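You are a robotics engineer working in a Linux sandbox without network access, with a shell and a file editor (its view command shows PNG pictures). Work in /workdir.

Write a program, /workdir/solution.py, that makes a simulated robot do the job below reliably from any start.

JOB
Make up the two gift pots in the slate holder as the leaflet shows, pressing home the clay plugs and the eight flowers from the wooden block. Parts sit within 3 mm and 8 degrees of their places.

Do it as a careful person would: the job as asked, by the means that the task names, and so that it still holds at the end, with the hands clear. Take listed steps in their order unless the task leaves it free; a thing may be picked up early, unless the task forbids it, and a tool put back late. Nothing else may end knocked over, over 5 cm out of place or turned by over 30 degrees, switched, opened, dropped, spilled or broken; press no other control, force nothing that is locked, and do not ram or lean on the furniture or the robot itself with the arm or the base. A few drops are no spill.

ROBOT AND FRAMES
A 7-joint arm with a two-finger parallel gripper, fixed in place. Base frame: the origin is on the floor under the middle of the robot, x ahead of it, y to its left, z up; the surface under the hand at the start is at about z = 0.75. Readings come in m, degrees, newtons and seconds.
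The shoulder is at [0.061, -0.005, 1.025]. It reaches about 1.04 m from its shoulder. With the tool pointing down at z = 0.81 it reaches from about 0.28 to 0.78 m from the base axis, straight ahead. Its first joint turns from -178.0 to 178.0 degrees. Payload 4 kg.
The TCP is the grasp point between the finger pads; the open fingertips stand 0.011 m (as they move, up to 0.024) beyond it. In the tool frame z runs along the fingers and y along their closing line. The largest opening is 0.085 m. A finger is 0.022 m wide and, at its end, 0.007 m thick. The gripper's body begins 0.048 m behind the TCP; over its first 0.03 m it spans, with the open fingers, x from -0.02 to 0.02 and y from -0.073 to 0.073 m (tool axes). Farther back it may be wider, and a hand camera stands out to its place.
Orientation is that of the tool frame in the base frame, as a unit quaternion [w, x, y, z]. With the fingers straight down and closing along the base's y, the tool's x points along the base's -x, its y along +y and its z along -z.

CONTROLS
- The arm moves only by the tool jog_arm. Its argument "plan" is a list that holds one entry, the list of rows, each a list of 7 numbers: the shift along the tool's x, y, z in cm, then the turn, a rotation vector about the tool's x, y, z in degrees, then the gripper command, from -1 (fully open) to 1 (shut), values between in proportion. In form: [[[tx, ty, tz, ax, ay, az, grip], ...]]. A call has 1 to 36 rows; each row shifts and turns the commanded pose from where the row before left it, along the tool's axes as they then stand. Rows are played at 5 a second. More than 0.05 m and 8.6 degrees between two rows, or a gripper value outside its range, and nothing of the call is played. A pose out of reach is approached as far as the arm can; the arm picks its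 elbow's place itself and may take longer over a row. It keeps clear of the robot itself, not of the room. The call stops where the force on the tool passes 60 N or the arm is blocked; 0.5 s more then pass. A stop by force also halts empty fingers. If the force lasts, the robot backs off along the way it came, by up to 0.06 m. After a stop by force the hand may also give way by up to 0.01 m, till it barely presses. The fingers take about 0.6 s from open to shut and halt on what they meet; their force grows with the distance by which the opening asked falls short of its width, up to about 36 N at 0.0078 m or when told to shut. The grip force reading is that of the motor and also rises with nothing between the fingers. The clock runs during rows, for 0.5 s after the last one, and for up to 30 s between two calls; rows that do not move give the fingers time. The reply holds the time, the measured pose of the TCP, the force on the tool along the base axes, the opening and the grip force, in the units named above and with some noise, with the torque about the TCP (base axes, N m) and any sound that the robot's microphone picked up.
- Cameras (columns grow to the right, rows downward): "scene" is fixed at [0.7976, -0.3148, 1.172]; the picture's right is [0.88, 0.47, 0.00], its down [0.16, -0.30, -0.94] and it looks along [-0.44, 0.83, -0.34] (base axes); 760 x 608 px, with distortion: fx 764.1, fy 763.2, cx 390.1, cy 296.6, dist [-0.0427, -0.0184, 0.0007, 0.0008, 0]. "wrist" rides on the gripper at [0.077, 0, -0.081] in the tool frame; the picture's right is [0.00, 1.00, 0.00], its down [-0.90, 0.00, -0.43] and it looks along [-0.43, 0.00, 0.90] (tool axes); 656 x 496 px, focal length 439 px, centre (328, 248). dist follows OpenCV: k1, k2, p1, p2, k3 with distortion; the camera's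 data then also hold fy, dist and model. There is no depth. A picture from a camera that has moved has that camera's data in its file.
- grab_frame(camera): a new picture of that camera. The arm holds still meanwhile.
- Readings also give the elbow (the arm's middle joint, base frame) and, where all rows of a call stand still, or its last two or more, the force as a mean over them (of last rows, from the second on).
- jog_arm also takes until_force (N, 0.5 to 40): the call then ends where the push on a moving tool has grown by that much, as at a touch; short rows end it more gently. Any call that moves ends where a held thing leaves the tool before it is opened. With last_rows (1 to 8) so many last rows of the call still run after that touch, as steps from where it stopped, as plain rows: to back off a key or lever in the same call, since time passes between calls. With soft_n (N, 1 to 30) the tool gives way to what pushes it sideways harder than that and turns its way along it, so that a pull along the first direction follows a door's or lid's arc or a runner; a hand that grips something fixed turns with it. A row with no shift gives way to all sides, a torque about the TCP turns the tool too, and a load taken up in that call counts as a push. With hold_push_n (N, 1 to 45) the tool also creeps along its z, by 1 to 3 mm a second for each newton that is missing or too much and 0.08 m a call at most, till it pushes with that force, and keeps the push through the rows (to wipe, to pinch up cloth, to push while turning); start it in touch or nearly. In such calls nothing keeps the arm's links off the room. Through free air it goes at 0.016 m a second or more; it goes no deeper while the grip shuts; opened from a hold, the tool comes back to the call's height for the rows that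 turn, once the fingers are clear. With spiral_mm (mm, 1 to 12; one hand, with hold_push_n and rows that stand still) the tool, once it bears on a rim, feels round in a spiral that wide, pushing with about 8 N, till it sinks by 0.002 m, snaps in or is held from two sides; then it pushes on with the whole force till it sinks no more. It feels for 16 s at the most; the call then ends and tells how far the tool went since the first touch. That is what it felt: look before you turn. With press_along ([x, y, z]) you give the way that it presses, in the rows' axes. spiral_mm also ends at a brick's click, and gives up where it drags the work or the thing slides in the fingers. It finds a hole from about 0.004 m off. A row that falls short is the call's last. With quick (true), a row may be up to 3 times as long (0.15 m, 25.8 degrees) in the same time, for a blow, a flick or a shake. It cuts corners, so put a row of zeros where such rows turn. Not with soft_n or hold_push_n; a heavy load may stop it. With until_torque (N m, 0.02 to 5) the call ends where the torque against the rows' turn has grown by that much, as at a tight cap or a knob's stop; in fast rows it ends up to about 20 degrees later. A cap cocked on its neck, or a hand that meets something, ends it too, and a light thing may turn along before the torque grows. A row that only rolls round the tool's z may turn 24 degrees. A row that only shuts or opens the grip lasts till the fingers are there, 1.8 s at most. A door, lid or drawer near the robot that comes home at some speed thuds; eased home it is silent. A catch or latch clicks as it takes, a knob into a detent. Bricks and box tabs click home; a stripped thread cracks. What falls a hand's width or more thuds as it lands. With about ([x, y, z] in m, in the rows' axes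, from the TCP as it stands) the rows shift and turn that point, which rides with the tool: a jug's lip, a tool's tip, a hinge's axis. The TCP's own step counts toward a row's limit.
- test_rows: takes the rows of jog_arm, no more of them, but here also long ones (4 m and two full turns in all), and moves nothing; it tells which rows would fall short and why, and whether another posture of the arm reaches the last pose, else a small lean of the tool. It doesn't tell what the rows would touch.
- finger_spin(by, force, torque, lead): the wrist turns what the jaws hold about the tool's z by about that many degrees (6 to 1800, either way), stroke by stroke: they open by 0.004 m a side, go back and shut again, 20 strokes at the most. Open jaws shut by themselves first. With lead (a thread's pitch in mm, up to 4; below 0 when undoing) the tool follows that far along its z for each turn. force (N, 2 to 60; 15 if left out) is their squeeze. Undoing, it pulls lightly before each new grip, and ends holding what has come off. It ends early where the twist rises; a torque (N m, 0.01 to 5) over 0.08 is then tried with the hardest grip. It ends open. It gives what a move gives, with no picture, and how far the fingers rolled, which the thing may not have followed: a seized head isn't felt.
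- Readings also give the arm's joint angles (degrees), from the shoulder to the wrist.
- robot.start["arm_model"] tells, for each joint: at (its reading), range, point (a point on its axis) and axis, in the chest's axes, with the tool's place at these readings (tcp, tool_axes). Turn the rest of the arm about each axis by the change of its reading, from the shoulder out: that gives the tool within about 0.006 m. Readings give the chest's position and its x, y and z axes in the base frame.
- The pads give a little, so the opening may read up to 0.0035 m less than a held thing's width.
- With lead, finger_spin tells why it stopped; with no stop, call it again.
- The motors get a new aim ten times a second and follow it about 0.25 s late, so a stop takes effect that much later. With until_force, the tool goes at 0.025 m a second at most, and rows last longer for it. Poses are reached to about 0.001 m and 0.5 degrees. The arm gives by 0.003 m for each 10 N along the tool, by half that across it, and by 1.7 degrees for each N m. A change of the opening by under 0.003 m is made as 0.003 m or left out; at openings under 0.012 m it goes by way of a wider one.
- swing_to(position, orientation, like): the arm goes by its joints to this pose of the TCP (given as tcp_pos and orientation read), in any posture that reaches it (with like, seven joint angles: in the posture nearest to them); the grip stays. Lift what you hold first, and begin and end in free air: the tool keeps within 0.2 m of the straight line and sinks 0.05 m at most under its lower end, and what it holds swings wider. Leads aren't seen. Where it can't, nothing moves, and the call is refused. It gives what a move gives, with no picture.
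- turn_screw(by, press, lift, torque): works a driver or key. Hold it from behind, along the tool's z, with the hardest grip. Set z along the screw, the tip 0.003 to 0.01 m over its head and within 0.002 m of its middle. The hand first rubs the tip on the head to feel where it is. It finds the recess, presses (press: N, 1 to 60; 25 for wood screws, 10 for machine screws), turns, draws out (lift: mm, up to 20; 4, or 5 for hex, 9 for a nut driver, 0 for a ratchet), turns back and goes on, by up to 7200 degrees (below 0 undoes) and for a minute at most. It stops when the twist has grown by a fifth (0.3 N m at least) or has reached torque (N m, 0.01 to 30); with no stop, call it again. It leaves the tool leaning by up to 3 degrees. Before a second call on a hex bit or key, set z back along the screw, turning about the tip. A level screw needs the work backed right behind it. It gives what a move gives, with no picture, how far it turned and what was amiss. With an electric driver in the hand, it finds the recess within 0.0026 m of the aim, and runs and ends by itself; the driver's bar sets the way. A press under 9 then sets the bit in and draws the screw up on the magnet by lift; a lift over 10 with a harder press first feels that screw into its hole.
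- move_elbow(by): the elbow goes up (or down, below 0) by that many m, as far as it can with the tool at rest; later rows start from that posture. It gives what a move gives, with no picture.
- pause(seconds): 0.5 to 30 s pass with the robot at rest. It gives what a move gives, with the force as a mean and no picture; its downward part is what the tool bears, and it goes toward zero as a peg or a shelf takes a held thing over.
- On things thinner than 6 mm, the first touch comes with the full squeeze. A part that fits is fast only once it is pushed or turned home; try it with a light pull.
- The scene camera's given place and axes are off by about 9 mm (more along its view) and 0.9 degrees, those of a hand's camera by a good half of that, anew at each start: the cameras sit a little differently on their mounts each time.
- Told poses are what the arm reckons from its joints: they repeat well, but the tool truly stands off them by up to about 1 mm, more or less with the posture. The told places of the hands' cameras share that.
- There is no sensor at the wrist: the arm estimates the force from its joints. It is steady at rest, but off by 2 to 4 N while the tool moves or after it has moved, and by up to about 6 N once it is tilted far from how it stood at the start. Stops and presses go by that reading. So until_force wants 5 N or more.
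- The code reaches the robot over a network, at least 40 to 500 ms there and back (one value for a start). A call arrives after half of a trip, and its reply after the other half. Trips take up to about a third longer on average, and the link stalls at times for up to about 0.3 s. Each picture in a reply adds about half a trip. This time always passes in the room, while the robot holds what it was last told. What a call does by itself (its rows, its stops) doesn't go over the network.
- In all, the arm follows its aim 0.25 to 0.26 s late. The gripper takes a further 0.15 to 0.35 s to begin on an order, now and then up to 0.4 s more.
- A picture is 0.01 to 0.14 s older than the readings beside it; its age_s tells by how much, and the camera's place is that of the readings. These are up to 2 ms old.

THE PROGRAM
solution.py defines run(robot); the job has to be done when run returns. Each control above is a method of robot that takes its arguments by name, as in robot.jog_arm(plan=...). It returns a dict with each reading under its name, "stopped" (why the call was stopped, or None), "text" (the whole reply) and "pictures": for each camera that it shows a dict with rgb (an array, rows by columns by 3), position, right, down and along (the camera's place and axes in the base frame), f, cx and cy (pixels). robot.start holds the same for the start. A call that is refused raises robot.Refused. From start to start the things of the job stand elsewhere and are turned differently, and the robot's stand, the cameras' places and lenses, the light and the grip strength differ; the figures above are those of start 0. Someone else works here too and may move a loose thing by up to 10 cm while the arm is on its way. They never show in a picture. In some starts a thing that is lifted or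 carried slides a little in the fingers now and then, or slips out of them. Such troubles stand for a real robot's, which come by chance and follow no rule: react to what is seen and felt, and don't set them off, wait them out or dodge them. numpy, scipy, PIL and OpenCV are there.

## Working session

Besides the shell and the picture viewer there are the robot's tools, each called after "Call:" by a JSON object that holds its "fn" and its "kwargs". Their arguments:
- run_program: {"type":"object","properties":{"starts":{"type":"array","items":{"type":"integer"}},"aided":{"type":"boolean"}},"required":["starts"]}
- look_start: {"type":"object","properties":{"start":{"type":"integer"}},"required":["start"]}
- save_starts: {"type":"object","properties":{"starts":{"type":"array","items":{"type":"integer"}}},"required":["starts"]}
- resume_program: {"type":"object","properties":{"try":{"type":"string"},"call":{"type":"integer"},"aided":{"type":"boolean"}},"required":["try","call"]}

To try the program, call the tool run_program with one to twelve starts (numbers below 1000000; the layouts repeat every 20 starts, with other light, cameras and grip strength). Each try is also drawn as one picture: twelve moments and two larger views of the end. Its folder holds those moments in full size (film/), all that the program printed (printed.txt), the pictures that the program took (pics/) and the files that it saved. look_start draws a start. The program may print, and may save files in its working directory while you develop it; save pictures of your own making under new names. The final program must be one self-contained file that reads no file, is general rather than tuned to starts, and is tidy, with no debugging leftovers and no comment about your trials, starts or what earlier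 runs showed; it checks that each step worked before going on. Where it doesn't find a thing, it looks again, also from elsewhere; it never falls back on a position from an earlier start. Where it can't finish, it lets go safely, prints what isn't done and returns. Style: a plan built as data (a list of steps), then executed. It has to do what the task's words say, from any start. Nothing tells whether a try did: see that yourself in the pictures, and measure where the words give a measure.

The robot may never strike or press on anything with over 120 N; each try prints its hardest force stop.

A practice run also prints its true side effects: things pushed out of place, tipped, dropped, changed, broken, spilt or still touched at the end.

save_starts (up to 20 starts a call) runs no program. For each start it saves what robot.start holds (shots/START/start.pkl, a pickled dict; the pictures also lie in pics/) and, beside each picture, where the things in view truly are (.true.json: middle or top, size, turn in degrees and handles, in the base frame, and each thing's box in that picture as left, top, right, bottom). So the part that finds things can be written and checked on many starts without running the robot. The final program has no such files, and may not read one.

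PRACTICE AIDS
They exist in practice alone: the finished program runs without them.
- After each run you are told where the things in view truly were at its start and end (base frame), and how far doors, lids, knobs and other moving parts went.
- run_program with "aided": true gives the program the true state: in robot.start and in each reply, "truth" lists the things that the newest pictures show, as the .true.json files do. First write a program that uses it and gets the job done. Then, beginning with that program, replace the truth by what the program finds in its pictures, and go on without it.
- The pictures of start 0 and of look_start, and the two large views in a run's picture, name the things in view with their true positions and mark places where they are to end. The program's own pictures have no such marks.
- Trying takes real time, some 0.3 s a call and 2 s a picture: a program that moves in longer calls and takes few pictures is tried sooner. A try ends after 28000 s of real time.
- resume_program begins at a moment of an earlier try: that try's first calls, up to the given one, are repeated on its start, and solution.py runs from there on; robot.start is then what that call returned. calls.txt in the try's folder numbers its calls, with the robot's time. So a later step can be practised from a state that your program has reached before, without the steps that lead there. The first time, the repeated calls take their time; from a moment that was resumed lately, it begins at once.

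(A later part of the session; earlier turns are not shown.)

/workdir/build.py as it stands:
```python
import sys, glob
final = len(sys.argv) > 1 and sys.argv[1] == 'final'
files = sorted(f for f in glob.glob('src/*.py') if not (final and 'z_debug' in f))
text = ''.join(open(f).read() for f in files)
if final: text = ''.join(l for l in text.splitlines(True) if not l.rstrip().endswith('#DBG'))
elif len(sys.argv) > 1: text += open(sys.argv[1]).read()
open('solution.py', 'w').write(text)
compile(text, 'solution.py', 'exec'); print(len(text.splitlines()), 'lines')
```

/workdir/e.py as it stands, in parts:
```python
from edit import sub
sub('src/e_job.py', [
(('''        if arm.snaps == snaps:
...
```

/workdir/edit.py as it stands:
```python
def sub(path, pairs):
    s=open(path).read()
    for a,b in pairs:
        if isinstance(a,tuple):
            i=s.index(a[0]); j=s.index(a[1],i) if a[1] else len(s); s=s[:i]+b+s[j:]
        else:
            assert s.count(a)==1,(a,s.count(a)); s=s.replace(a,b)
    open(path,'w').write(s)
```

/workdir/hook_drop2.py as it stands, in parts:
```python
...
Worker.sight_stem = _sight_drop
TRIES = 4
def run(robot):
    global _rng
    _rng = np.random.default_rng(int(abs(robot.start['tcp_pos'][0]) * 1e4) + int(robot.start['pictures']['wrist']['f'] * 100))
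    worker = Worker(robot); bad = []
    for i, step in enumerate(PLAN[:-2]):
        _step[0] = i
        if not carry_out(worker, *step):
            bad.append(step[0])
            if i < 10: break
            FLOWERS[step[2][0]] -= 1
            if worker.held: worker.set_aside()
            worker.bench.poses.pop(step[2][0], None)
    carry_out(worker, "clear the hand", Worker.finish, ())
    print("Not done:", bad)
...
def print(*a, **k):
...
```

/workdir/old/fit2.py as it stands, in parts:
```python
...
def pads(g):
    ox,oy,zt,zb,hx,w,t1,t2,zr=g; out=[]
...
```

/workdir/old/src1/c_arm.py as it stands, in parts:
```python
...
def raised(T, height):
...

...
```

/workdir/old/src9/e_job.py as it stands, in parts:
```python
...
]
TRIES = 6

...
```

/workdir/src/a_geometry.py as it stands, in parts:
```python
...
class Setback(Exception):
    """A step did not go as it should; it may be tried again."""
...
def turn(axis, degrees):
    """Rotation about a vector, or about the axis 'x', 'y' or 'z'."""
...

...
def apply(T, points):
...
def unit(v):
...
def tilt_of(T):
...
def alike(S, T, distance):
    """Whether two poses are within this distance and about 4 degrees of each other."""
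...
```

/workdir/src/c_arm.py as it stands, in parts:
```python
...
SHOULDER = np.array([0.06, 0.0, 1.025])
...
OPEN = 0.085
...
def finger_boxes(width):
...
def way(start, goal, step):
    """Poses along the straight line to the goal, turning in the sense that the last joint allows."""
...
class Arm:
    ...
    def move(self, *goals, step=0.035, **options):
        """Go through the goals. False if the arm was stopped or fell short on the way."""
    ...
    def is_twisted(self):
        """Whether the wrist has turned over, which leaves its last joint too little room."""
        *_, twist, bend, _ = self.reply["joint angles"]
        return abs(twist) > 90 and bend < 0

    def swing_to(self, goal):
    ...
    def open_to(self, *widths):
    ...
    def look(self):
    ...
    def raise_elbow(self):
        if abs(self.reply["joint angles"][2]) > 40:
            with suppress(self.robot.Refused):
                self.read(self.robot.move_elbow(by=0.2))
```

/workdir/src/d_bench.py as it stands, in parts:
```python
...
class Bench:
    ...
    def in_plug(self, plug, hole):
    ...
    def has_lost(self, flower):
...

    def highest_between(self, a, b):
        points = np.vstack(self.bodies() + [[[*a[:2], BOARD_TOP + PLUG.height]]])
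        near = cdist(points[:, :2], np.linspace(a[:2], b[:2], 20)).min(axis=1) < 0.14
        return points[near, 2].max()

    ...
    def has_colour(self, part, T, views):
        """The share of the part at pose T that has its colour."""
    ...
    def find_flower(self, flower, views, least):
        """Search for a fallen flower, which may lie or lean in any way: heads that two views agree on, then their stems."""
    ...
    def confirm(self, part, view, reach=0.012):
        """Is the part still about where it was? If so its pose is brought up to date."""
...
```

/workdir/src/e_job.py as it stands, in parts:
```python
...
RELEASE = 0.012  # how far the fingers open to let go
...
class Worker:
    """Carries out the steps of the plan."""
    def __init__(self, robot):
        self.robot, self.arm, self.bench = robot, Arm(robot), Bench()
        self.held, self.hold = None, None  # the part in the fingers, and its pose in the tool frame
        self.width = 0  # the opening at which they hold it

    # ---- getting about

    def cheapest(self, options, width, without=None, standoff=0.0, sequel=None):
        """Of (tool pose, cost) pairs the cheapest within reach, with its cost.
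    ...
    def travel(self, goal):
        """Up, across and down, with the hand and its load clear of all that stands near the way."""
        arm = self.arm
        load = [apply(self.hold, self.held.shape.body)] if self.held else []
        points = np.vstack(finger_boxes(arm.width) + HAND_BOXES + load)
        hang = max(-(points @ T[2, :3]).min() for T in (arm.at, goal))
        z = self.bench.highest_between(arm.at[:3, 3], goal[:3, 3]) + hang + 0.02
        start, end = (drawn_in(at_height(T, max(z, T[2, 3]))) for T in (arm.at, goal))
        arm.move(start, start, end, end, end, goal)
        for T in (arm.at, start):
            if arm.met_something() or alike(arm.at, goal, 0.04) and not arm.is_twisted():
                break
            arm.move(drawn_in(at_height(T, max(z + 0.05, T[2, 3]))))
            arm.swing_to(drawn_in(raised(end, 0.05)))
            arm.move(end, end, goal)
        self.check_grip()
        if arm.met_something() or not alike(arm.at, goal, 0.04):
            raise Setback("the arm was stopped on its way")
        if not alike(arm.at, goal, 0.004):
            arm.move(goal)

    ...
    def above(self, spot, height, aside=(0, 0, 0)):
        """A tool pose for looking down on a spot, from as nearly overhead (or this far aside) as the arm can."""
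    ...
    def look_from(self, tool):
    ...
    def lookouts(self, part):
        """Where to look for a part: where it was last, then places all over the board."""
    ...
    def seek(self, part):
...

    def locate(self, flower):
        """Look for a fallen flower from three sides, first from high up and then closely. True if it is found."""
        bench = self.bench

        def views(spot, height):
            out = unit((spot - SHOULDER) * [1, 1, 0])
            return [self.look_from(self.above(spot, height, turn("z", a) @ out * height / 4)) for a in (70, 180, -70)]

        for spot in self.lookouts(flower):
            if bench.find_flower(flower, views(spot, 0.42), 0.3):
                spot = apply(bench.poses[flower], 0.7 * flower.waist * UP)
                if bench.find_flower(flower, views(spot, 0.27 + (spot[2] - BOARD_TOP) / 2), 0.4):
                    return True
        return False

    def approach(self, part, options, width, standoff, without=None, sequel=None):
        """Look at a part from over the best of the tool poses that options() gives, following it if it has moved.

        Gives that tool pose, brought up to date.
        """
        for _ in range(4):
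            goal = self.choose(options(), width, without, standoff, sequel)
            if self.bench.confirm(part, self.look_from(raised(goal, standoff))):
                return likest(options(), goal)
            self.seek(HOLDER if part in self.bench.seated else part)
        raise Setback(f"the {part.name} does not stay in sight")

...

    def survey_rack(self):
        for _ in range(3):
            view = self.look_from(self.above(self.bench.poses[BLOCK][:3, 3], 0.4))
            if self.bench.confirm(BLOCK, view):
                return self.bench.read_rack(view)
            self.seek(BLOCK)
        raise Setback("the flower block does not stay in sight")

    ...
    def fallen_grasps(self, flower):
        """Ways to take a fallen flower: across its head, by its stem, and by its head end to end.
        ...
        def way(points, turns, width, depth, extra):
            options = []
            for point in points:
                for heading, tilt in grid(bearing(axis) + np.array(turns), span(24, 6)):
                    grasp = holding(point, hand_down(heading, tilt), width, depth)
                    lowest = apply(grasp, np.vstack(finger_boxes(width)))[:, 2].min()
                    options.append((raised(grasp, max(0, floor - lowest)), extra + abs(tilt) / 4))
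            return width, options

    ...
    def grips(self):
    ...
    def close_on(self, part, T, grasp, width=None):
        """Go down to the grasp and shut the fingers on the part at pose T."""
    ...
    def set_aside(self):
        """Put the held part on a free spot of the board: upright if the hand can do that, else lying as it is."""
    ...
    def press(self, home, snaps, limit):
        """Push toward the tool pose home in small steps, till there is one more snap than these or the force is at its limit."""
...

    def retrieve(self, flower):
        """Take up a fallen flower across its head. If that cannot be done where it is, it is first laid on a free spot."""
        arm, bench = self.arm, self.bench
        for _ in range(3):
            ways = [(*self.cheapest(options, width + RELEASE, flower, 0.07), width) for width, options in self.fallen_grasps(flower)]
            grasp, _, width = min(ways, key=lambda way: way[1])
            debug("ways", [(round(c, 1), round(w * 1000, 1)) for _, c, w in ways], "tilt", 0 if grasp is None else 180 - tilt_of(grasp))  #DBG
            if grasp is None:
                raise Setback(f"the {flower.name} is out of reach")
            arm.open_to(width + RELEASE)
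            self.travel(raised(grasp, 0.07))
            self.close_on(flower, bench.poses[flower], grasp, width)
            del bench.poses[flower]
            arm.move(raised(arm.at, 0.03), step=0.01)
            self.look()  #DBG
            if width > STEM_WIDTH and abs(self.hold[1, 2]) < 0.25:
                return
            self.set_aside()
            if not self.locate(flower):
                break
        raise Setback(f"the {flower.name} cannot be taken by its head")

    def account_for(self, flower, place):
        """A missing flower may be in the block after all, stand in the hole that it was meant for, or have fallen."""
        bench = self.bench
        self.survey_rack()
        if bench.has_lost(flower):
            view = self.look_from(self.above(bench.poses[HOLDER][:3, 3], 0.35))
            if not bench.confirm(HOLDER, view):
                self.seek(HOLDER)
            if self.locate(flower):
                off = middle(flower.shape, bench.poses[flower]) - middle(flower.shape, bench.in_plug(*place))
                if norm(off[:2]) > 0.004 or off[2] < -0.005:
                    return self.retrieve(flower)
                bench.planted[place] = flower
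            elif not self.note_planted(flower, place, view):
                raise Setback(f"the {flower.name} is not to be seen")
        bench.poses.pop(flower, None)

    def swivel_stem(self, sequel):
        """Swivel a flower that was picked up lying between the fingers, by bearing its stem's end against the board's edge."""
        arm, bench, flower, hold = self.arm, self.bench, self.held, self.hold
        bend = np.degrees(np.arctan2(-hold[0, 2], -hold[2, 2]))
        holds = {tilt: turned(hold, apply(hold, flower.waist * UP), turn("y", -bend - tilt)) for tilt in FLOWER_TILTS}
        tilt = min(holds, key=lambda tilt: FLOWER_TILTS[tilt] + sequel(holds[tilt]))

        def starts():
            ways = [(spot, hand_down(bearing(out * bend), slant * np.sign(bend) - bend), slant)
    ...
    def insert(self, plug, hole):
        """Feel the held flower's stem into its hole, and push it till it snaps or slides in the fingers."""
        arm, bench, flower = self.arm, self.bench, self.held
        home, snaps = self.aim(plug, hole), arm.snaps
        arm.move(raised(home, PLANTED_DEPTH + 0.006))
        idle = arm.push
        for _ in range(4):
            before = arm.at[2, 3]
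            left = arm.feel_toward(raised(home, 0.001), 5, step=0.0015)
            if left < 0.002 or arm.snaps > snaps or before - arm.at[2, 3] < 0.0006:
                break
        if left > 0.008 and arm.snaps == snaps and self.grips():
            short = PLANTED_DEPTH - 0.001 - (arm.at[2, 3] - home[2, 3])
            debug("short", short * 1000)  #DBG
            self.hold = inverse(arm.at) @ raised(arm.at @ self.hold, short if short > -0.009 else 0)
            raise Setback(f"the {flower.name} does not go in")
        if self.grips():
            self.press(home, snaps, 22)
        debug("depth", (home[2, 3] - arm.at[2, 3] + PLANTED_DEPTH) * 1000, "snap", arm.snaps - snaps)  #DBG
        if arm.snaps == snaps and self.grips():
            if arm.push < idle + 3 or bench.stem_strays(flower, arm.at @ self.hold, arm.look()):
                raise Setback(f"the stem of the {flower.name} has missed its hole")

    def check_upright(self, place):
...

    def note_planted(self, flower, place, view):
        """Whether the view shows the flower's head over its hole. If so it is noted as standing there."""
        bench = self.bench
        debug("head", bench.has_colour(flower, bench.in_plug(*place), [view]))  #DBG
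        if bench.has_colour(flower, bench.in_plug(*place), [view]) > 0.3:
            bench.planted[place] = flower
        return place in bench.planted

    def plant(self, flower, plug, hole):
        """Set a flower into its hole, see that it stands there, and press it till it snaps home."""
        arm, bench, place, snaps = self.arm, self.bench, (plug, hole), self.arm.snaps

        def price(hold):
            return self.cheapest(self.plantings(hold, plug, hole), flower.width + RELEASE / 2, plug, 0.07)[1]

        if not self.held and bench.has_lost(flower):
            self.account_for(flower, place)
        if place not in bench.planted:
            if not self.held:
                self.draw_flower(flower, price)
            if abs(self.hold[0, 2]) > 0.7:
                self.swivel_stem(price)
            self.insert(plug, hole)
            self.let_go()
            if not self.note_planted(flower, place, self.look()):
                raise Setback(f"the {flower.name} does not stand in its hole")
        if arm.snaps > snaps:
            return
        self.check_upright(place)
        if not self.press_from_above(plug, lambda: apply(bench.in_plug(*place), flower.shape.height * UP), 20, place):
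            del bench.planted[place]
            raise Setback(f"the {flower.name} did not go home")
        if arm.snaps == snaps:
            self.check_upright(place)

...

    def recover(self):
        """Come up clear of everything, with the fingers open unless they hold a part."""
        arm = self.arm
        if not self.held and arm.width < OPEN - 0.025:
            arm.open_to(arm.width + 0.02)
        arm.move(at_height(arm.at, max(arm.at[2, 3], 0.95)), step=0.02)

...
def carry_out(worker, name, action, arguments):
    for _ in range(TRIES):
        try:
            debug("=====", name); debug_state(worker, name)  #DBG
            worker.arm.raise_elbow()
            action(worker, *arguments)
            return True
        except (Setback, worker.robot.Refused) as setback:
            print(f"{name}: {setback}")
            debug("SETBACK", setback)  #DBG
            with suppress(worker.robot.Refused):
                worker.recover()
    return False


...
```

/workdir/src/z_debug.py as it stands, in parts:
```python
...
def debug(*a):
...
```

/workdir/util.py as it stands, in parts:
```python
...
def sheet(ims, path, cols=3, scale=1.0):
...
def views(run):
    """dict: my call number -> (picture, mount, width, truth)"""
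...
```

```bash
cd /workdir && grep -E "PRACTICE|SETBACK|hold bunny|ways|swivel|tip |strays|aim |depth|leaning|head |snap|thud" runs/053_start144/debug.txt | awk '$1>=117 && $1<=470' | sed -e 's/ sprig//; s/ tail//; s/np.float64//g' | cut -c1-190
```

```text
117 PRACTICE DROP at [0.4332 0.2526 0.9237]
118   jog 261 [432.  252.  999.5] F [0.8 -0.2 0] w 40 g 0.1 J [-12  88   5  70  -8] heard: thud
119 SETBACK the bunny slipped out of the fingers
137 ways [((37.2), 13.3) ((23.8), 3.0) ((26.1), 22.0)] tilt 12
144 hold bunny [-38.5 -0.1 20.5] change [0 0 0] 0.000115 truth in hand [-3.1 0.5 21.9] mine [-2.1 -0.1 23.4] tilt 85
146 hold bunny [-38.5 -0.1 20.5] change [0 0 0] 0.000115 truth in hand [-2.5 0.1 22] mine [-2.1 -0.1 23.4] tilt 86
162 ways [((0.0), 13.3) ((8.0), 3.0) ((25.9), 22.0)] tilt 0.000115
169 hold bunny [-61.3 -0.1 24.7] change [0 0 0] 0.000115 truth in hand [-25.3 0.5 20.6] mine [-24.8 -0 22.7] tilt 85
171 hold bunny [-61.3 -0.1 24.7] change [0 0 0] 0.000115 truth in hand [-24.8 0.6 20.4] mine [-24.8 -0 22.7] tilt 60
171 swivel -86.9 0 [0.005  0.5379 0.8192] [-0.0022  0.5448  0.8192] [0.0103 0.5329 0.8364] 61.9
174 hold bunny [0.6 -0.1 82.9] change [61.9 0.1 58.2] 87.3 truth in hand [-32.9 -24.8 -87.1] mine [0.3 -0 46.4] tilt 60
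177 hold bunny [0.6 -0.1 82.9] change [0 0 0] 0.000115 truth in hand [-0.7 -1 42.5] mine [0.3 -0 46.4] tilt 4
177 tip [334.5 255.2] [-7.   4.2] gain 31.4 level 0.412
177 hold bunny [-1.2 -2.8 82.8] change [-1.8 -2.8 -0.1] 3.06 truth in hand [-0.7 -1 42.5] mine [-0.4 -1.1 46.3] tilt 4
179 hold bunny [-1.2 -2.8 82.8] change [0 0 0] 0.000115 truth in hand [-0.9 -0.8 41.7] mine [-0.4 -1.1 46.3] tilt 4
181 hold bunny [-1.2 -2.8 82.8] change [0 0 0] 0.000115 truth in hand [-0.8 -0.6 42.5] mine [-0.4 -1.1 46.3] tilt 3
181 strays -0.461 1 0.948
181 aim [ -0.   -0.  -22.7]
189 depth 17.7 snap 0
190 strays 0.0968 3 0.564
193 head 1
197 leaning [-0.5  0.5  0. ]
207 SETBACK the bunny did not go home
255 ways [((0.0), 13.3) ((8.9), 3.0) ((25.7), 22.0)] tilt 0.000115
262 hold bunny [-3.9 0.8 75.2] change [0 0 0] 0.000115 truth in hand [-0.5 -1 30.5] mine [-1.9 0.3 38.8] tilt 6
264 hold bunny [-3.9 0.8 75.2] change [0 0 0] 0.000115 truth in hand [0.3 -0.8 30.6] mine [-1.9 0.3 38.8] tilt 6
264 tip [337.2 274.6] [-12.7  -3.8] gain 43.3 level 0.382
264 hold bunny [-2.2 -4 75.2] change [1.7 -4.9 -0.1] 4.8 truth in hand [0.3 -0.8 30.6] mine [-1.2 -1.6 38.8] tilt 6
266 hold bunny [-2.2 -4 75.2] change [0 0 0] 0.000115 truth in hand [0.6 -1 30.5] mine [-1.2 -1.6 38.8] tilt 6
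268 hold bunny [-2.2 -4 75.2] change [0 0 0] 0.000115 truth in hand [-0.1 -0.8 30.5] mine [-1.2 -1.6 38.8] tilt 5
268 strays -0.193 2 0.809
268 aim [ -1.2   0.  -22.5]
282 depth 19.6 snap 0
283 strays 0.476 4 0.575
283 SETBACK the stem of the bunny has missed its hole
287 hold bunny [-2.2 -4 75.2] change [0 0 0] 0.000115 truth in hand [-0.6 -1.1 20.4] mine [-1.2 -1.6 38.8] tilt 7
287 tip [324.5 270.8] [-4.1 17.6] gain 36.8 level 0.394
287 hold bunny [-9.5 -5.7 74.4] change [-7.3 -1.6 -0.8] 6.98 truth in hand [-0.6 -1.1 20.4] mine [-4.1 -2.3 38.5] tilt 7
289 hold bunny [-9.5 -5.7 74.4] change [0 0 0] 0.000115 truth in hand [-0.7 -2 20.2] mine [-4.1 -2.3 38.5] tilt 10
291 hold bunny [-9.5 -5.7 74.4] change [0 0 0] 0.000115 truth in hand [-0.1 -1.7 20.4] mine [-4.1 -2.3 38.5] tilt 11
291 strays -0.157 1 0.886
291 aim [ -1.1   0.1 -23. ]
296 depth 18.7 snap 0
296 SETBACK the stem of the bunny has missed its hole
299 hold bunny [-9.5 -5.7 74.4] change [0 0 0] 0.000115 truth in hand [-0.3 -1.9 20.6] mine [-4.1 -2.3 38.5] tilt 11
311 hold bunny [-0.3 0.4 75.8] change [0 0 0] 0.000115 truth in hand [-1 0.9 39.2] mine [-0.3 0.2 39.3] tilt 1
313 hold bunny [-0.3 0.4 75.8] change [0 0 0] 0.000115 truth in hand [-0.3 0.5 39.4] mine [-0.3 0.2 39.3] tilt 1
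314 PRACTICE DROP at [0.5247 0.269  0.8848]
315   jog 661 [524.5 269.  999.9] F [0.1 0.4 1.3] w 40 g 0.1 J [-9 69  5 78 -4] heard: thud
316 SETBACK the bunny slipped out of the fingers
334 ways [((0.1), 13.3) ((8.1), 3.0) ((25.8), 22.0)] tilt 0.000115
343 hold bunny [61 0.3 24.1] change [0 0 0] 0.000115 truth in hand [24.7 0.2 19.9] mine [24.6 0.1 21.5] tilt 85
345 hold bunny [61 0.3 24.1] change [0 0 0] 0.000115 truth in hand [24.3 0.4 19.6] mine [24.6 0.1 21.5] tilt 110
345 swivel 85.9 0 [0.2008 0.2698 0.8185] [0.1939 0.2625 0.8185] [0.207  0.2763 0.8347] 60.9
348 hold bunny [0 0.3 81.2] change [-61 -0 57.1] 85.5 truth in hand [-12.6 -1.2 -111] mine [-0.2 0.1 44.7] tilt 110
351 hold bunny [0 0.3 81.2] change [0 0 0] 0.000115 truth in hand [-0 2.7 41.9] mine [-0.2 0.1 44.7] tilt 5
351 tip [335.5 258.3] [11.8  7.5] gain 31.7 level 0.484
351 hold bunny [-3.2 4.9 81] change [-3.2 4.6 -0.3] 5.28 truth in hand [-0 2.7 41.9] mine [-1.5 2 44.6] tilt 5
353 hold bunny [-3.2 4.9 81] change [0 0 0] 0.000115 truth in hand [-0.3 2.1 39.8] mine [-1.5 2 44.6] tilt 2
355 hold bunny [-3.2 4.9 81] change [0 0 0] 0.000115 truth in hand [-0 2 39.4] mine [-1.5 2 44.6] tilt 1
355 strays -0.634 1 0.896
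355 aim [ -0.4  -1.2 -22.4]
361 depth 17.5 snap 0
361 SETBACK the stem of the bunny has missed its hole
364 hold bunny [-3.2 4.9 81] change [0 0 0] 0.000115 truth in hand [0.1 2.7 40.3] mine [-1.5 2 44.6] tilt 5
364 tip [347.3 265.8] [1.6 5.8] gain 31.4 level 0.46
364 hold bunny [-5.7 5.6 80.7] change [-2.5 0.7 -0.2] 2.41 truth in hand [0.1 2.7 40.3] mine [-2.5 2.3 44.5] tilt 5
366 hold bunny [-5.7 5.6 80.7] change [0 0 0] 0.000115 truth in hand [-0.5 2.5 39.9] mine [-2.5 2.3 44.5] tilt 1
368 hold bunny [-5.7 5.6 80.7] change [0 0 0] 0.000115 truth in hand [-1 2.9 39.8] mine [-2.5 2.3 44.5] tilt 1
368 strays -0.465 1 0.845
368 aim [  0.1  -0.1 -22.8]
374 depth 17.5 snap 0
374 SETBACK the stem of the bunny has missed its hole
377 hold bunny [-5.7 5.6 80.7] change [0 0 0] 0.000115 truth in hand [-1.4 2.9 39.9] mine [-2.5 2.3 44.5] tilt 7
377 tip [348.9 271.6] [0.9 4.1] gain 31.1 level 0.436
377 hold bunny [-7.4 6 80.5] change [-1.7 0.4 -0.2] 1.67 truth in hand [-1.4 2.9 39.9] mine [-3.2 2.4 44.4] tilt 7
379 hold bunny [-7.4 6 80.5] change [0 0 0] 0.000115 truth in hand [-1.5 2.7 39.4] mine [-3.2 2.4 44.4] tilt 0
381 hold bunny [-7.4 6 80.5] change [0 0 0] 0.000115 truth in hand [-1.3 3.1 39.4] mine [-3.2 2.4 44.4] tilt 0
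381 strays -0.549 1 0.885
381 aim [ -0.2   0.7 -22.5]
394 depth 17.7 snap 0
395 strays -0.239 1 0.589
398 head 1
402 leaning [-0.5 -0.5  0. ]
412   jog 841 [414.6 378.4 913.9] F [0.6 0.8 10] w 0 g 13.6 J [-8 83  5 62 -6] heard: snap
421 hold bunny [-0.7 0.1 77] change [0 0 0] 0.000115 truth in hand [-1.2 0.8 40.8] mine [-0.8 0 40.5] tilt 1
423 hold bunny [-0.7 0.1 77] change [0 0 0] 0.000115 truth in hand [-1.4 0.4 40.3] mine [-0.8 0 40.5] tilt 1
424 PRACTICE DROP at [0.5253 0.3612 0.8812]
425   jog 868 [ 524.7  360.3 1000.1] F [0.1 0.5 0.8] w 40 g 0.1 J [-4 56  3 84 -9] heard: thud
426 SETBACK the bunny slipped out of the fingers
444 ways [((18.4), 13.3) ((8.6), 3.0) ((27.3), 22.0)] tilt 0.000115
451 hold bunny [-12.5 0.1 24.3] change [0 0 0] 0.000115 truth in hand [23.3 1.5 19.8] mine [23.8 0 21.5] tilt 85
453 hold bunny [-12.5 0.1 24.3] change [0 0 0] 0.000115 truth in hand [22.8 0.5 19.4] mine [23.8 0 21.5] tilt 85
469 ways [((8.4), 13.3) ((11.0), 3.0) ((25.7), 22.0)] tilt 18
```

```bash
cd /workdir && awk '$1>=723 && $1<=728' runs/053_start142/debug.txt | cut -c1-220; grep -E "^[0-9]+ (board|rack)" runs/053_start142/debug.txt; cat util.py
```

```text
723 fit cotton boll [0.6067 0.428  0.7619] yaw 61.6 tilt 86.9 score 0.91 err [0.7 -0 1.9] -8.35 90
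723 ways [(np.float64(45.9), 20.3) (np.float64(11.7), 3.0) (np.float64(29.1), 21.0)] tilt 12
724   jog 1378 [645.5 370.2 924.1] F [1.7 -0.9 2] w 14.4 g 0.1 J [-6 74  7 40 -8]
725   jog 1382 [565.4 442.1 849.5] F [-0.8 -1.3 0.9] w 14.4 g 0.1 J [ 12  56   1  64 -65]
726   jog 1383 [555.1 446.7 828.6] F [-0.6 -0.8 1] w 14.4 g 0.1 J [ 12  57   1  62 -66]
727   jog 1387 [565.5 444.4 784.7] F [-1.8 -1.8 6.1] w 14.9 g 0.2 J [ 12  58   1  57 -65]
727 SETBACK something is in the way to the cotton boll
728   jog 1389 [565.2 444.2 784.7] F [-0.1 -0.6 1] w 35.5 g 0 J [ 12  57   1  58 -66]
10 board [0.3424 0.4466 0.7479] 138 0.549
16 rack [cot sta bun sta str bun sta bun]
140 rack [cot sta sta str bun sta bun]
232 rack [cot sta str sta bun]
315 rack [cot sta sta str sta bun]
332 rack [cot sta str sta]
403 rack [cot sta str sta]
455 rack [cot sta str sta]
536 rack [cot str sta]
622 rack [cot str]
709 rack [str]
731 rack [str]
753 rack [str]
790 rack []
import cv2, numpy as np
def sheet(ims, path, cols=3, scale=1.0):
    ims=[cv2.resize(i,None,fx=scale,fy=scale,interpolation=cv2.INTER_AREA if scale<1 else cv2.INTER_CUBIC) for i in ims]
    h=max(i.shape[0] for i in ims); w=max(i.shape[1] for i in ims)
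    rows=(len(ims)+cols-1)//cols
    out=np.zeros((rows*h,cols*w,3),np.uint8)
    for k,i in enumerate(ims):
        if i.ndim==2: i=np.dstack([i]*3)
        out[k//cols*h:k//cols*h+i.shape[0],k%cols*w:k%cols*w+i.shape[1]]=i
    cv2.imwrite(path,out[:,:,::-1])
import glob, json
def pics(run, cam='wrist'):
    out=[]
    for f in sorted(glob.glob(f'runs/{run}/pics/*_{cam}.png')):
        p=json.load(open(f[:-4]+'.json')); p={k:(np.array(v) if isinstance(v,list) else v) for k,v in p.items()}
        p['rgb']=cv2.imread(f)[:,:,::-1].copy(); p['n']=int(f.split('/')[-1].split('_')[0]); out.append(p)
    return out
def truth(start):
    T={}
    for c in ['scene','wrist']:
        for t in json.load(open(f'shots/{start%20}/pics/000_{c}.true.json'))['things']: T.setdefault(t['name'],{})[tuple(t['centre'])]=t
    return {k:list(v.values()) for k,v in T.items()}
import pickle
def log(run):
    return pickle.load(open(f'runs/{run}/log.pkl','rb'))
def things(L):
    T={}
    for l in L:
        for t in l[2]: T.setdefault(t['name'],{})[tuple(t['centre'])]=t
    return {k:list(v.values()) for k,v in T.items()}
def views(run):
    """dict: my call number -> (picture, mount, width, truth)"""
    L=[]
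    with open(f'runs/{run}/views.pkl','rb') as f:
        while True:
            try: L.append(pickle.load(f))
            except EOFError: break
    files=sorted(glob.glob(f'runs/{run}/pics/*_wrist.png'), key=lambda f:int(f.split('/')[-1].split('_')[0]))[1:]
    class D(dict):
        def __getitem__(s,k):
            f,l=dict.__getitem__(s,k)
            p=json.load(open(f[:-4]+'.json')); p={k:(np.array(v) if isinstance(v,list) else v) for k,v in p.items()}
            p['rgb']=cv2.imread(f)[:,:,::-1].copy()
            T=np.eye(4); T[:3,3]=p['position']; T[:3,:3]=np.column_stack([p[k] for k in ('right','down','along')])
            c,s_=np.cos(np.radians(-25.59)),np.sin(np.radians(-25.59)); R=T[:3,:3]@(np.array([[c,0,s_],[0,1,0],[-s_,0,c]])@np.array([[0,-1,0],[1,0,0],[0,0,1]])).T
            p['tcp']=l[4] if len(l)>4 else p['position']-R@[0.0767,0,-0.0813]
            return (p,)+tuple(l[1:4])
    if len(files)!=len(L): print('count differs',len(files),len(L))
    return D({l[0]:(f,l) for f,l in zip(files,L)})
def crops(run, ns, path='v/a.png', box=(90,400,180,480), cols=4, scale=1.3):
    V=views(run); ims=[]
    for n in ns:
        im=V[n][0]['rgb'][box[0]:box[1],box[2]:box[3]].copy(); cv2.putText(im,str(n),(5,20),0,0.6,(255,0,0),2); ims.append(im)
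    sheet(ims,path,cols,scale)
def call_of(run):
    """picture number -> call number"""
    calls=[l.split() for l in open(f'runs/{run}/calls.txt') if 'grab_frame' in l]
    ns=sorted(int(f.split('/')[-1].split('_')[0]) for f in glob.glob(f'runs/{run}/pics/*_wrist.png'))[1:]
    return {n:(int(c[0]),float(c[1])) for n,c in zip(ns,calls)}
```

```bash
cd /workdir && awk '($1>=181 && $1<=212) || ($1>=268 && $1<=284)' runs/053_start144/debug.txt | sed -e 's/ J \[[^]]*\]//; s/stopped in row \([0-9]*\): the force.*/STOP \1/' | cut -c1-170;  grep -E "^[0-9]+ fit bunny" runs/053_start144/debug.txt | awk '$1>=207 && $1<=260' | cut -c1-150; python3 -c "
from util import *
V=views('053_start144'); ims=[]
for n in (181,190,193,197,215,255):
    if n not in V: n=min(V,key=lambda k:abs(k-n))
    im=V[n][0]['rgb'].copy(); cv2.putText(im,str(n),(5,30),0,1,(255,0,0),2); ims.append(im)
    print(n,[(t['centre'],t['tilt']) for t in V[n][3] if t['name'].startswith('wired bunny') and t['centre'][2]>0.81])
sheet(ims,'v/a.png',3,0.8)"
```

```text
181 hold bunny tail [-1.2 -2.8 82.8] change [0 0 0] 0.000115 truth in hand [-0.8 -0.6 42.5] mine [-0.4 -1.1 46.3] tilt 3
181 strays -0.461 1 0.948
181   direct 0.889 searched 0.889
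181 fit green plug [0.4254 0.3655 0.8031] yaw -9.1 tilt 0.1 score 0.889 err [0.4 0.5 1.1] -0.149 0
181 aim [ -0.   -0.  -22.7]
182   jog 402 [423.7 350.7 920.2] F [-0.4 1.3 1.9] w 13.2 g 12.1
183   jog 405 [424.4 351.1 909. ] F [0.5 -0.3 2] w 13.2 g 12.8 STOP 11
184   jog 408 [423.5 349.7 900.2] F [0.7 -0.2 1.2] w 13.2 g 12.1
185   jog 409 [424.2 350.5 899.6] F [0.6 -0.9 1.5] w 13.2 g 12.3
186   jog 410 [423.1 350.7 897.7] F [0.8 -1.1 1.9] w 13.2 g 12.2
187   jog 412 [423.9 350.3 897.3] F [-0.1 -1.2 3.9] w 13.2 g 12.4
188   jog 413 [423.6 350.9 896.8] F [-0.1 -1 5.7] w 13.2 g 12.4
189   jog 415 [424.1 350.9 896.6] F [0.2 -0.1 7.8] w 13.2 g 12.3
189 depth 17.7 snap 0
190 strays 0.0968 3 0.564
191   jog 418 [424.1 351.1 896.2] F [0 0 1.1] w 25.3 g 0.1
192   jog 420 [423.7 350.1 963.4] F [0.4 0.9 -0.4] w 25.3 g 0
193 head 1
194   jog 422 [423.7 350.1 963.2] F [0.5 1 -0.4] w 25.3 g 0.1
194 choose [0.423  0.3507 0.8929] roll 0.989 lean 0.000115 gap 0.0374 cost 0.109
195   jog 425 [423.  350.8 952.9] F [0.1 0.5 0.7] w 25.3 g 0
196   direct 0.925 searched 0.925
196 fit green plug [0.4248 0.3663 0.803 ] yaw -10.9 tilt 0.1 score 0.925 err [-0.2 1.3 1] 0.132 0
197 leaning [-0.5  0.5  0. ]
198   jog 428 [423.  350.8 952.9] F [0.2 0.4 0.7] w 0 g 17.7
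198 choose [0.4219 0.3515 0.914 ] roll 0.837 lean 0.000115 gap 0.0585 cost 0.00504
199   jog 430 [421.4 351.3 974.2] F [0.7 0 -0.1] w 0 g 17.7
200   direct 0.924 searched 0.924
200 fit green plug [0.4248 0.3661 0.8032] yaw -10.9 tilt 0.1 score 0.924 err [-0.2 1.1 1.2] 0.128 0
201   jog 433 [422.5 351.3 923.7] F [1.7 -0.3 0.5] w 0 g 18
202   jog 434 [421.9 351.5 913.2] F [1.1 -0.2 6.1] w 0 g 17.4
203   jog 436 [422.  351.8 912.8] F [0.8 -0.1 6.3] w 0 g 17.5
204   jog 437 [421.5 351.9 911.8] F [0.7 -0.1 8.5] w 0 g 17.9
205   jog 439 [422.  351.4 911.7] F [0.5 -0.2 9.9] w 0 g 17.6
206   jog 440 [422.1 350.3 909.1] F [0.6 0.1 8.8] w 0 g 18.2
207   jog 442 [421.9 350.9 971.2] F [0.8 1 0.2] w 0 g 17.7
207 SETBACK the bunny tail did not go home
208   jog 444 [422.  350.8 971. ] F [0.7 1 0.3] w 20 g 0
209   jog 445 [421.9 350.8 971. ] F [0.7 1 0.1] w 20 g 0
209 ===== bunny tail into the green plug, front
209 choose [0.4974 0.1879 1.053 ] roll 6.75 lean 25 gap 0.201 cost 0.0653
210   jog 449 [ 497.8  188.1 1052.9] F [0.1 0.9 -0.8] w 20 g 0.1
211   direct 0.907 searched 0.907
211 fit flower block [0.5284 0.2053 0.7702] yaw 136.4 tilt 0.0 score 0.907 err [1.4 0.3 -0.8] 0.405 0
211 rack [cot sta str bun sta bun]
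211 choose [0.3683 0.3002 1.003 ] roll 0.757 lean 25 gap 0.157 cost 0.0338
212   jog 453 [ 368.1  300.3 1003.3] F [0.4 0.4 -0.2] w 20 g 0.1
268 hold bunny tail [-2.2 -4 75.2] change [0 0 0] 0.000115 truth in hand [-0.1 -0.8 30.5] mine [-1.2 -1.6 38.8] tilt 5
268 strays -0.193 2 0.809
268   direct 0.91 searched 0.91
268 fit green plug [0.4236 0.3667 0.8029] yaw -8.8 tilt 0.1 score 0.91 err [-0.4 0.7 0.9] 0.247 0
268 aim [ -1.2   0.  -22.5]
269   jog 574 [422.3 352.2 912.6] F [1 0.3 0.9] w 13.5 g 11.8
270   jog 578 [420.9 352.2 898.1] F [0.5 0.3 2.2] w 13.5 g 12.2 STOP 14
271   jog 580 [421.3 352.  898. ] F [0.5 0.9 0.8] w 13.2 g 11.8 STOP 4
272   jog 581 [421.8 352.4 897.9] F [0.1 0.5 4.3] w 13.2 g 12.2
273   jog 583 [421.8 352.1 897.8] F [0.3 0.5 5.6] w 13.2 g 11.9
274   jog 584 [421.6 351.2 897.2] F [0.4 0.5 8] w 13.2 g 12.1
275   jog 586 [422.3 352.6 897. ] F [0.8 0.2 9.3] w 13.2 g 11.2
276   jog 587 [422.2 352.7 896.6] F [0.9 0.2 10.2] w 12.7 g 11.4
277   jog 588 [421.7 351.3 894.5] F [1.2 -0.1 11.4] w 12.7 g 12.2
278   jog 590 [421.7 351.9 893.2] F [0.6 -0.1 12] w 12.7 g 11.5
279   jog 592 [422.6 351.6 892.6] F [0.6 -0.8 13.1] w 12.7 g 11.8
280   jog 593 [421.9 352.9 891.2] F [0.4 -0.8 13.4] w 12.7 g 11.2
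281   jog 594 [421.3 351.3 889.1] F [0 -0.3 12.4] w 12.7 g 11.3
282   jog 596 [422.1 351.9 886.9] F [-0.3 -0.3 11.8] w 12.5 g 11.1
282 depth 19.6 snap 0
283 strays 0.476 4 0.575
283 SETBACK the stem of the bunny tail has missed its hole
284   jog 599 [420.4 352.3 944.5] F [0 0.4 -0.8] w 12.5 g 11.1
284 ===== bunny tail into the green plug, front
219 fit bunny tail [0.4093 0.3583 0.8858] yaw 2.1 tilt 21.9 score 0.181 err [-12.7 11.3 31.8] -14.9 6
225 fit bunny tail [0.4617 0.3173 0.7889] yaw 1.5 tilt 19.6 score 0.189 err [39.7 -29.7 -65.1] -15.5 6
231 fit bunny tail [0.1154 0.7963 0.8103] yaw -88.1 tilt 136.1 score 0.319 err [-307 449 -43.7] 14.9 6
237 fit bunny tail [0.144  0.7924 0.7939] yaw -33.0 tilt 115.8 score 0.259 err [-278 445 -60.1] 10 6
243 fit bunny tail [0.1409 0.7912 0.8041] yaw 102.4 tilt 127.9 score 0.287 err [-281 444 -49.9] 25.4 6
249 fit bunny tail [0.4222 0.3455 0.8445] yaw 0.0 tilt 2.6 score 0.395 err [0.2 -1.5 -9.5] -17 6
255 fit bunny tail [0.4217 0.3444 0.8451] yaw -0.0 tilt 3.0 score 0.409 err [-0.3 -2.6 -8.9] -17 6
181 [([0.424, 0.35, 0.88], 3)]
190 [([0.423, 0.35, 0.855], 3)]
193 [([0.422, 0.351, 0.855], 0)]
197 [([0.422, 0.351, 0.855], 0)]
215 [([0.422, 0.347, 0.854], 6)]
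255 [([0.422, 0.347, 0.854], 6)]
```

View /workdir/v/a.png

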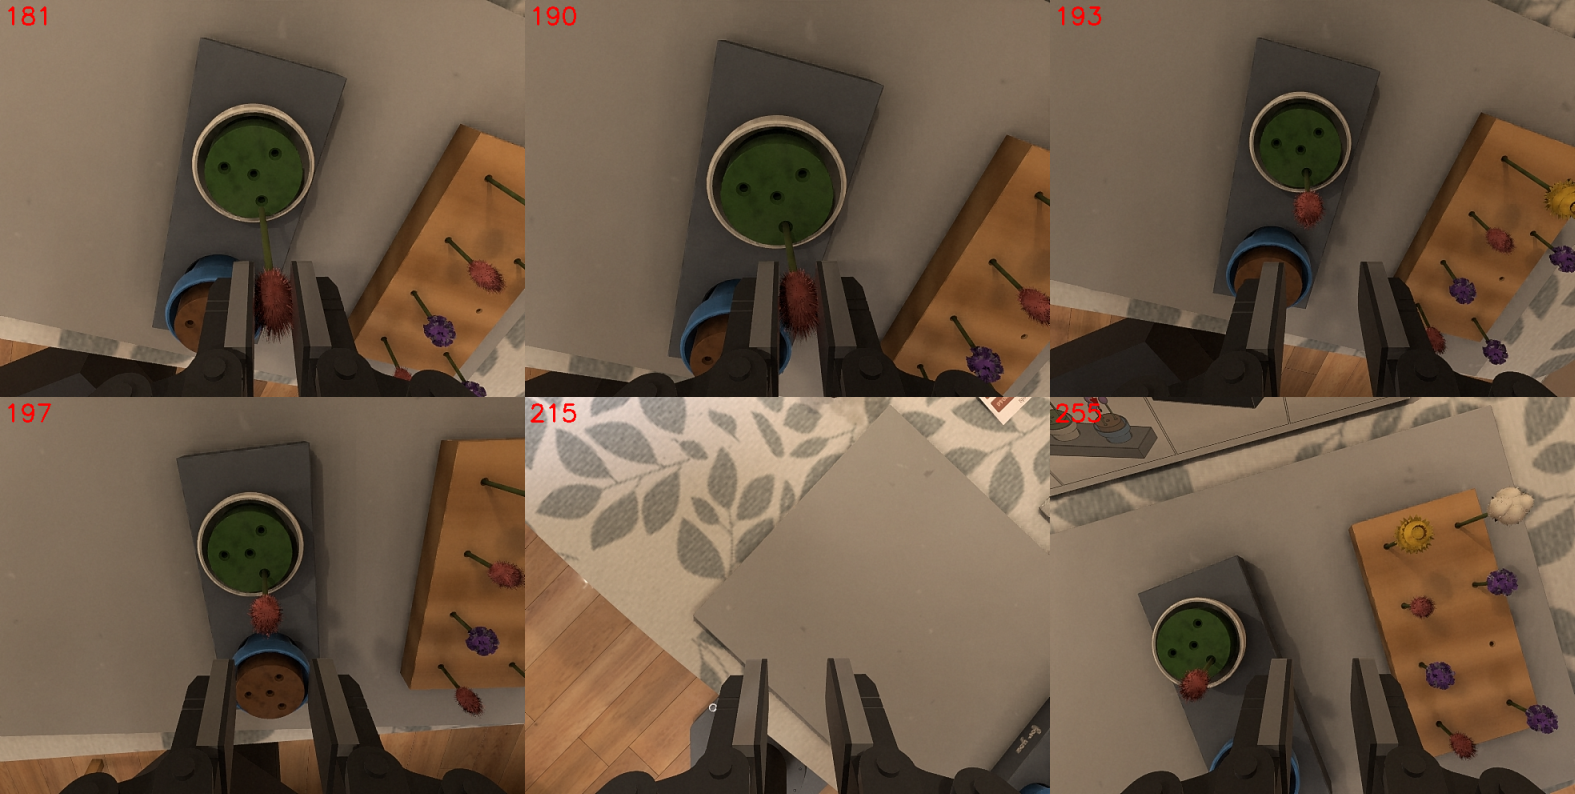

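```bash
cd /workdir && grep -E " jog .* J \[ *-?[0-9]+ +-?[0-9]+ +-?(9[0-9]|1[0-9][0-9]) " runs/050_start140/debug.txt | cut -c1-150 | head; cat runs/0{40,48,49,50,53}_*/debug.txt 2>/dev/null | grep -E "^[0-9]+ head " | awk '{print $3}' | sort -n | uniq -c | head; cat runs/0{46,47,48,49,50}_*/debug.txt 2>/dev/null | grep -E "^[0-9]+ depth " | awk '{printf "%d %s\n", $3, $5}' | sort -n | uniq -c; awk '($1>=486 && $1<=500) || ($1>=818 && $1<=827)' runs/053_start142/debug.txt | grep -E "hold|jog|depth|short|aim" | sed -e 's/ J \[[^]]*\]//; s/stopped in row \([0-9]*\): the force.*/STOP \1/' | cut -c1-170
```

```text
46   jog 134 [177.8 524.  881.2] F [1 -2.1 -1.1] w 84.9 g 0.1 J [ -75   80 -121  -82  122]
47   jog 135 [177.9 524.1 902.2] F [0.8 -1.3 0.2] w 84.9 g 0.1 J [ -76   78 -122  -84  123]
      1 0
     11 0.923
     37 1
      1 8 1
     17 13 1
      6 14 1
486 hold statice sprig [-0.3 -16.4 76.8] change [0 0 0] 0.000115 truth in hand [2.7 -7.3 40.3] mine [-0.6 -7.1 44.1] tilt 2
487   jog 933 [441.  500.3 917.2] F [0.2 -2 0.5] w 14.4 g 11.7
488 hold statice sprig [-0.3 -16.4 76.8] change [0 0 0] 0.000115 truth in hand [2.9 -7 40.7] mine [-0.6 -7.1 44.1] tilt 3
488 aim [  0.    0.1 -22.8]
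489   jog 935 [441.3 501.1 914.9] F [-0.5 -0.8 0.9] w 14.4 g 11.6
490   jog 937 [441.3 501.4 905.5] F [-0.1 0.4 0.9] w 14.4 g 11.1 STOP 10
491   jog 939 [440.9 500.7 895.5] F [-0.4 -0.5 0.7] w 14.4 g 11.7
492   jog 940 [440.9 500.9 894.3] F [-0.5 0.3 1.5] w 14.4 g 11.4
493   jog 942 [440.7 500.1 893.3] F [-1.4 -0.4 3.1] w 14.4 g 12
494   jog 943 [441.9 500.3 893.2] F [-1.3 0.1 4.6] w 14.4 g 12
495   jog 944 [441.2 501.  892.9] F [-0.9 0.1 7.2] w 14.4 g 11.7
496   jog 945 [441.3 500.8 892.7] F [-0.9 -0.1 8.3] w 14.4 g 12.2
497   jog 946 [441.3 500.8 892.4] F [-1.1 -0.2 9.3] w 14.4 g 11.5
498   jog 948 [441.7 500.  890.3] F [0.1 0.4 8.2] w 14.4 g 12.1
498 depth 18.6 snap 0
500   jog 949 [440.4 499.2 944.5] F [-0.8 -1.3 0.1] w 14.4 g 11.3
818   jog 1571 [ 405.5  461.7 1000.8] F [-0.8 0.9 2.3] w 19.2 g 11.5
819 hold straw flower [-1.3 1.1 106] change [0 0 0] 0.000115 truth in hand [-9.3 -14.7 51.8] mine [-1.3 0.5 55.2] tilt 24
819 hold straw flower [-24.8 -26.8 98.3] change [-23.5 -27.9 -7.3] 23.9 truth in hand [-9.3 -14.7 51.8] mine [-11.7 -11.8 52] tilt 24
820   jog 1575 [450.  510.  981.1] F [0.8 -1.4 1.8] w 19.2 g 11.2
821 hold straw flower [-24.8 -26.8 98.3] change [0 0 0] 0.000115 truth in hand [-8.4 -14.8 51.6] mine [-11.7 -11.8 52] tilt 6
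822   jog 1577 [449.  512.3 944.3] F [0.1 -1 1.8] w 19.2 g 11.7
823 hold straw flower [-24.8 -26.8 98.3] change [0 0 0] 0.000115 truth in hand [-8.7 -14.6 51.8] mine [-11.7 -11.8 52] tilt 6
823 aim [  0.8  -0.8 -22.8]
824   jog 1579 [450.2 511.2 941.6] F [-1 -1.9 1.4] w 19.2 g 11.9
825   jog 1581 [450.8 512.5 935.8] F [-0.5 -1.5 2.7] w 18.7 g 11.3 STOP 9
826   jog 1583 [450.6 511.7 935.6] F [-0.6 -1.3 2.7] w 18.7 g 11.1 STOP 5
826 short -0.594
827   jog 1584 [450.5 511.2 949.5] F [0.9 -2.4 1.7] w 18.7 g 10.8
```

```bash
cd /workdir && python3 - <<'E'
from edit import sub
sub('src/c_arm.py', [
('''        """Whether the wrist has turned over, which leaves its last joint too little room."""
        *_, twist, bend, _ = self.reply["joint angles"]
        return abs(twist) > 90 and bend < 0
''', '''        """Whether the upper arm or the wrist has turned over, which leaves the joints too little room."""
        _, _, upper_arm, _, forearm, wrist, _ = self.reply["joint angles"]
        return abs(upper_arm) > 70 or abs(forearm) > 90 and wrist < 0
'''),
('if abs(self.reply["joint angles"][2]) > 40:', 'if 40 < abs(self.reply["joint angles"][2]) < 90:'),
])
sub('src/d_bench.py', [
('''    def highest_between(''', '''    def ground_under(self, points):
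        over = (np.abs(apply(inverse(self.board), points)) < BOARD.size / 2 + 0.002)[:, :2].all(axis=1)
        return BOARD_TOP if over.any() else TABLE_TOP

    def highest_between('''),
])
sub('src/e_job.py', [
('''        self.width = 0  # the opening at which they hold it
''', '''        self.width = 0  # the opening at which they hold it
        self.missed = []  # the openings with which a fallen flower was tried in vain
'''),
('''        """Up, across and down, with the hand and its load clear of all that stands near the way."""
''', '''        """Up, across and down, with the hand and its load clear of all that stands near the way.

        An arm that falls short, or has become twisted with its hand empty, swings there by its joints.
        """
'''),
('alike(arm.at, goal, 0.04) and not arm.is_twisted():', 'alike(arm.at, goal, 0.04) and (self.held or not arm.is_twisted()):'),
(('    def locate(self, flower):', '    def approach('), '''    def look_round(self, spot, height):
        """Three views of a spot, from as many sides."""
        out = unit((spot - SHOULDER) * [1, 1, 0])
        return [self.look_from(self.above(spot, height, turn("z", a) @ out * height / 4)) for a in (70, 180, -70)]

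    def locate(self, flower):
        """Look for a fallen flower, first from high up and then closely."""
        bench = self.bench
        self.arm.open_to(OPEN)
        for spot in self.lookouts(flower):
            if bench.find_flower(flower, self.look_round(spot, 0.42), 0.3):
                spot = apply(bench.poses[flower], 0.7 * flower.waist * UP)
                if bench.find_flower(flower, self.look_round(spot, 0.27 + (spot[2] - BOARD_TOP) / 2), 0.4):
                    return
        raise Setback(f"the {flower.name} is not to be seen")

'''),
('''    def survey_rack(self):
''', '''    def survey_rack(self):
        self.arm.open_to(OPEN)
'''),
('''                    lowest = apply(grasp, np.vstack(finger_boxes(width)))[:, 2].min()
                    options.append((raised(grasp, max(0, floor - lowest)), extra + abs(tilt) / 4))
''', '''                    pads = apply(grasp, np.vstack(finger_boxes(width + RELEASE)[:2]))
                    lift = max(0, max(floor, self.bench.ground_under(pads)) - pads[:, 2].min())
                    options.append((raised(grasp, lift), extra + abs(tilt) / 4 + 5000 * max(0, lift - depth)))
'''),
(('    def retrieve(self, flower):', '    def swivel_stem('), '''    def retrieve(self, flower):
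        """Take up a fallen flower across its head. If that cannot be done where it is, it is first laid on a free spot."""
        arm, bench = self.arm, self.bench
        for _ in range(3):
            self.locate(flower)
            ways = [(*self.cheapest(options, width + RELEASE, flower, 0.07), width) for width, options in self.fallen_grasps(flower)]
            grasp, _, width = min(ways, key=lambda way: way[1] + 12 * self.missed.count(way[2]))
            debug("ways", [(round(float(c), 1), round(w * 1000, 1)) for _, c, w in ways], "tilt", 0 if grasp is None else 180 - tilt_of(grasp))  #DBG
            if grasp is None:
                raise Setback(f"the {flower.name} is out of reach")
            self.missed.append(width)
            arm.open_to(width + RELEASE)
            self.travel(raised(grasp, 0.07))
            self.close_on(flower, bench.poses[flower], grasp, width)
            self.missed.clear()
            del bench.poses[flower]
            arm.move(raised(arm.at, 0.03), step=0.01)
            self.look()  #DBG
            if width > STEM_WIDTH and abs(self.hold[1, 2]) < 0.25:
                return
            self.set_aside()
        raise Setback(f"the {flower.name} cannot be taken by its head")

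    def account_for(self, flower, place):
        """A missing flower may be in the block after all, stand in the hole that it was meant for, or have fallen."""
        bench = self.bench
        self.survey_rack()
        if bench.has_lost(flower):
            views = self.look_round(bench.poses[place[0]][:3, 3], 0.4)
            if not any(bench.confirm(HOLDER, view) for view in views):
                self.seek(HOLDER)
                raise Setback(f"the {HOLDER.name} has moved")
            if not self.note_planted(flower, place, views):
                self.retrieve(flower)
        bench.poses.pop(flower, None)

'''),
('''        if self.grips():
            self.press(home, snaps, 22)
''', '''        for deeper in (0, 0.004, 0.008, 0.012):  # the head may sit higher in the fingers than was thought
            bears, before = arm.push > idle + 3, arm.at[2, 3]
            if not self.grips() or self.press(raised(home, -deeper), snaps, 22) or bears:
                break
'''),
('''                raise Setback(f"the stem of the {flower.name} has missed its hole")
''', '''                self.hold = inverse(arm.at) @ raised(arm.at @ self.hold, bears * (before - arm.at[2, 3]))
                raise Setback(f"the stem of the {flower.name} has missed its hole")
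'''),
(('    def note_planted(', '    def plant('), '''    def note_planted(self, flower, place, views):
        """Whether each view shows the flower's head over its hole. If so it is noted as standing there."""
        bench = self.bench
        debug("head", [bench.has_colour(flower, bench.in_plug(*place), [view]) for view in views])  #DBG
        if all(bench.has_colour(flower, bench.in_plug(*place), [view]) > 0.3 for view in views):
            bench.planted[place] = flower
        return place in bench.planted

'''),
('self.note_planted(flower, place, self.look())', 'self.note_planted(flower, place, [self.look()])'),
('''    def recover(self):
''', '''    def limber_up(self):
        """Get ready for a step. A twisted arm comes right only with its hand empty."""
        if self.held and self.arm.is_twisted():
            self.set_aside()
        self.arm.raise_elbow()

    def recover(self):
'''),
('worker.arm.raise_elbow()', 'worker.limber_up()'),
])
sub('hook_drop2.py', [("if worker.held: worker.set_aside()", "if worker.held: carry_out(worker, 'aside', Worker.set_aside, ())"), ("TRIES = 4", "TRIES = 6")])
E
python3 build.py hook_drop2.py
```

```text
1719 lines
```

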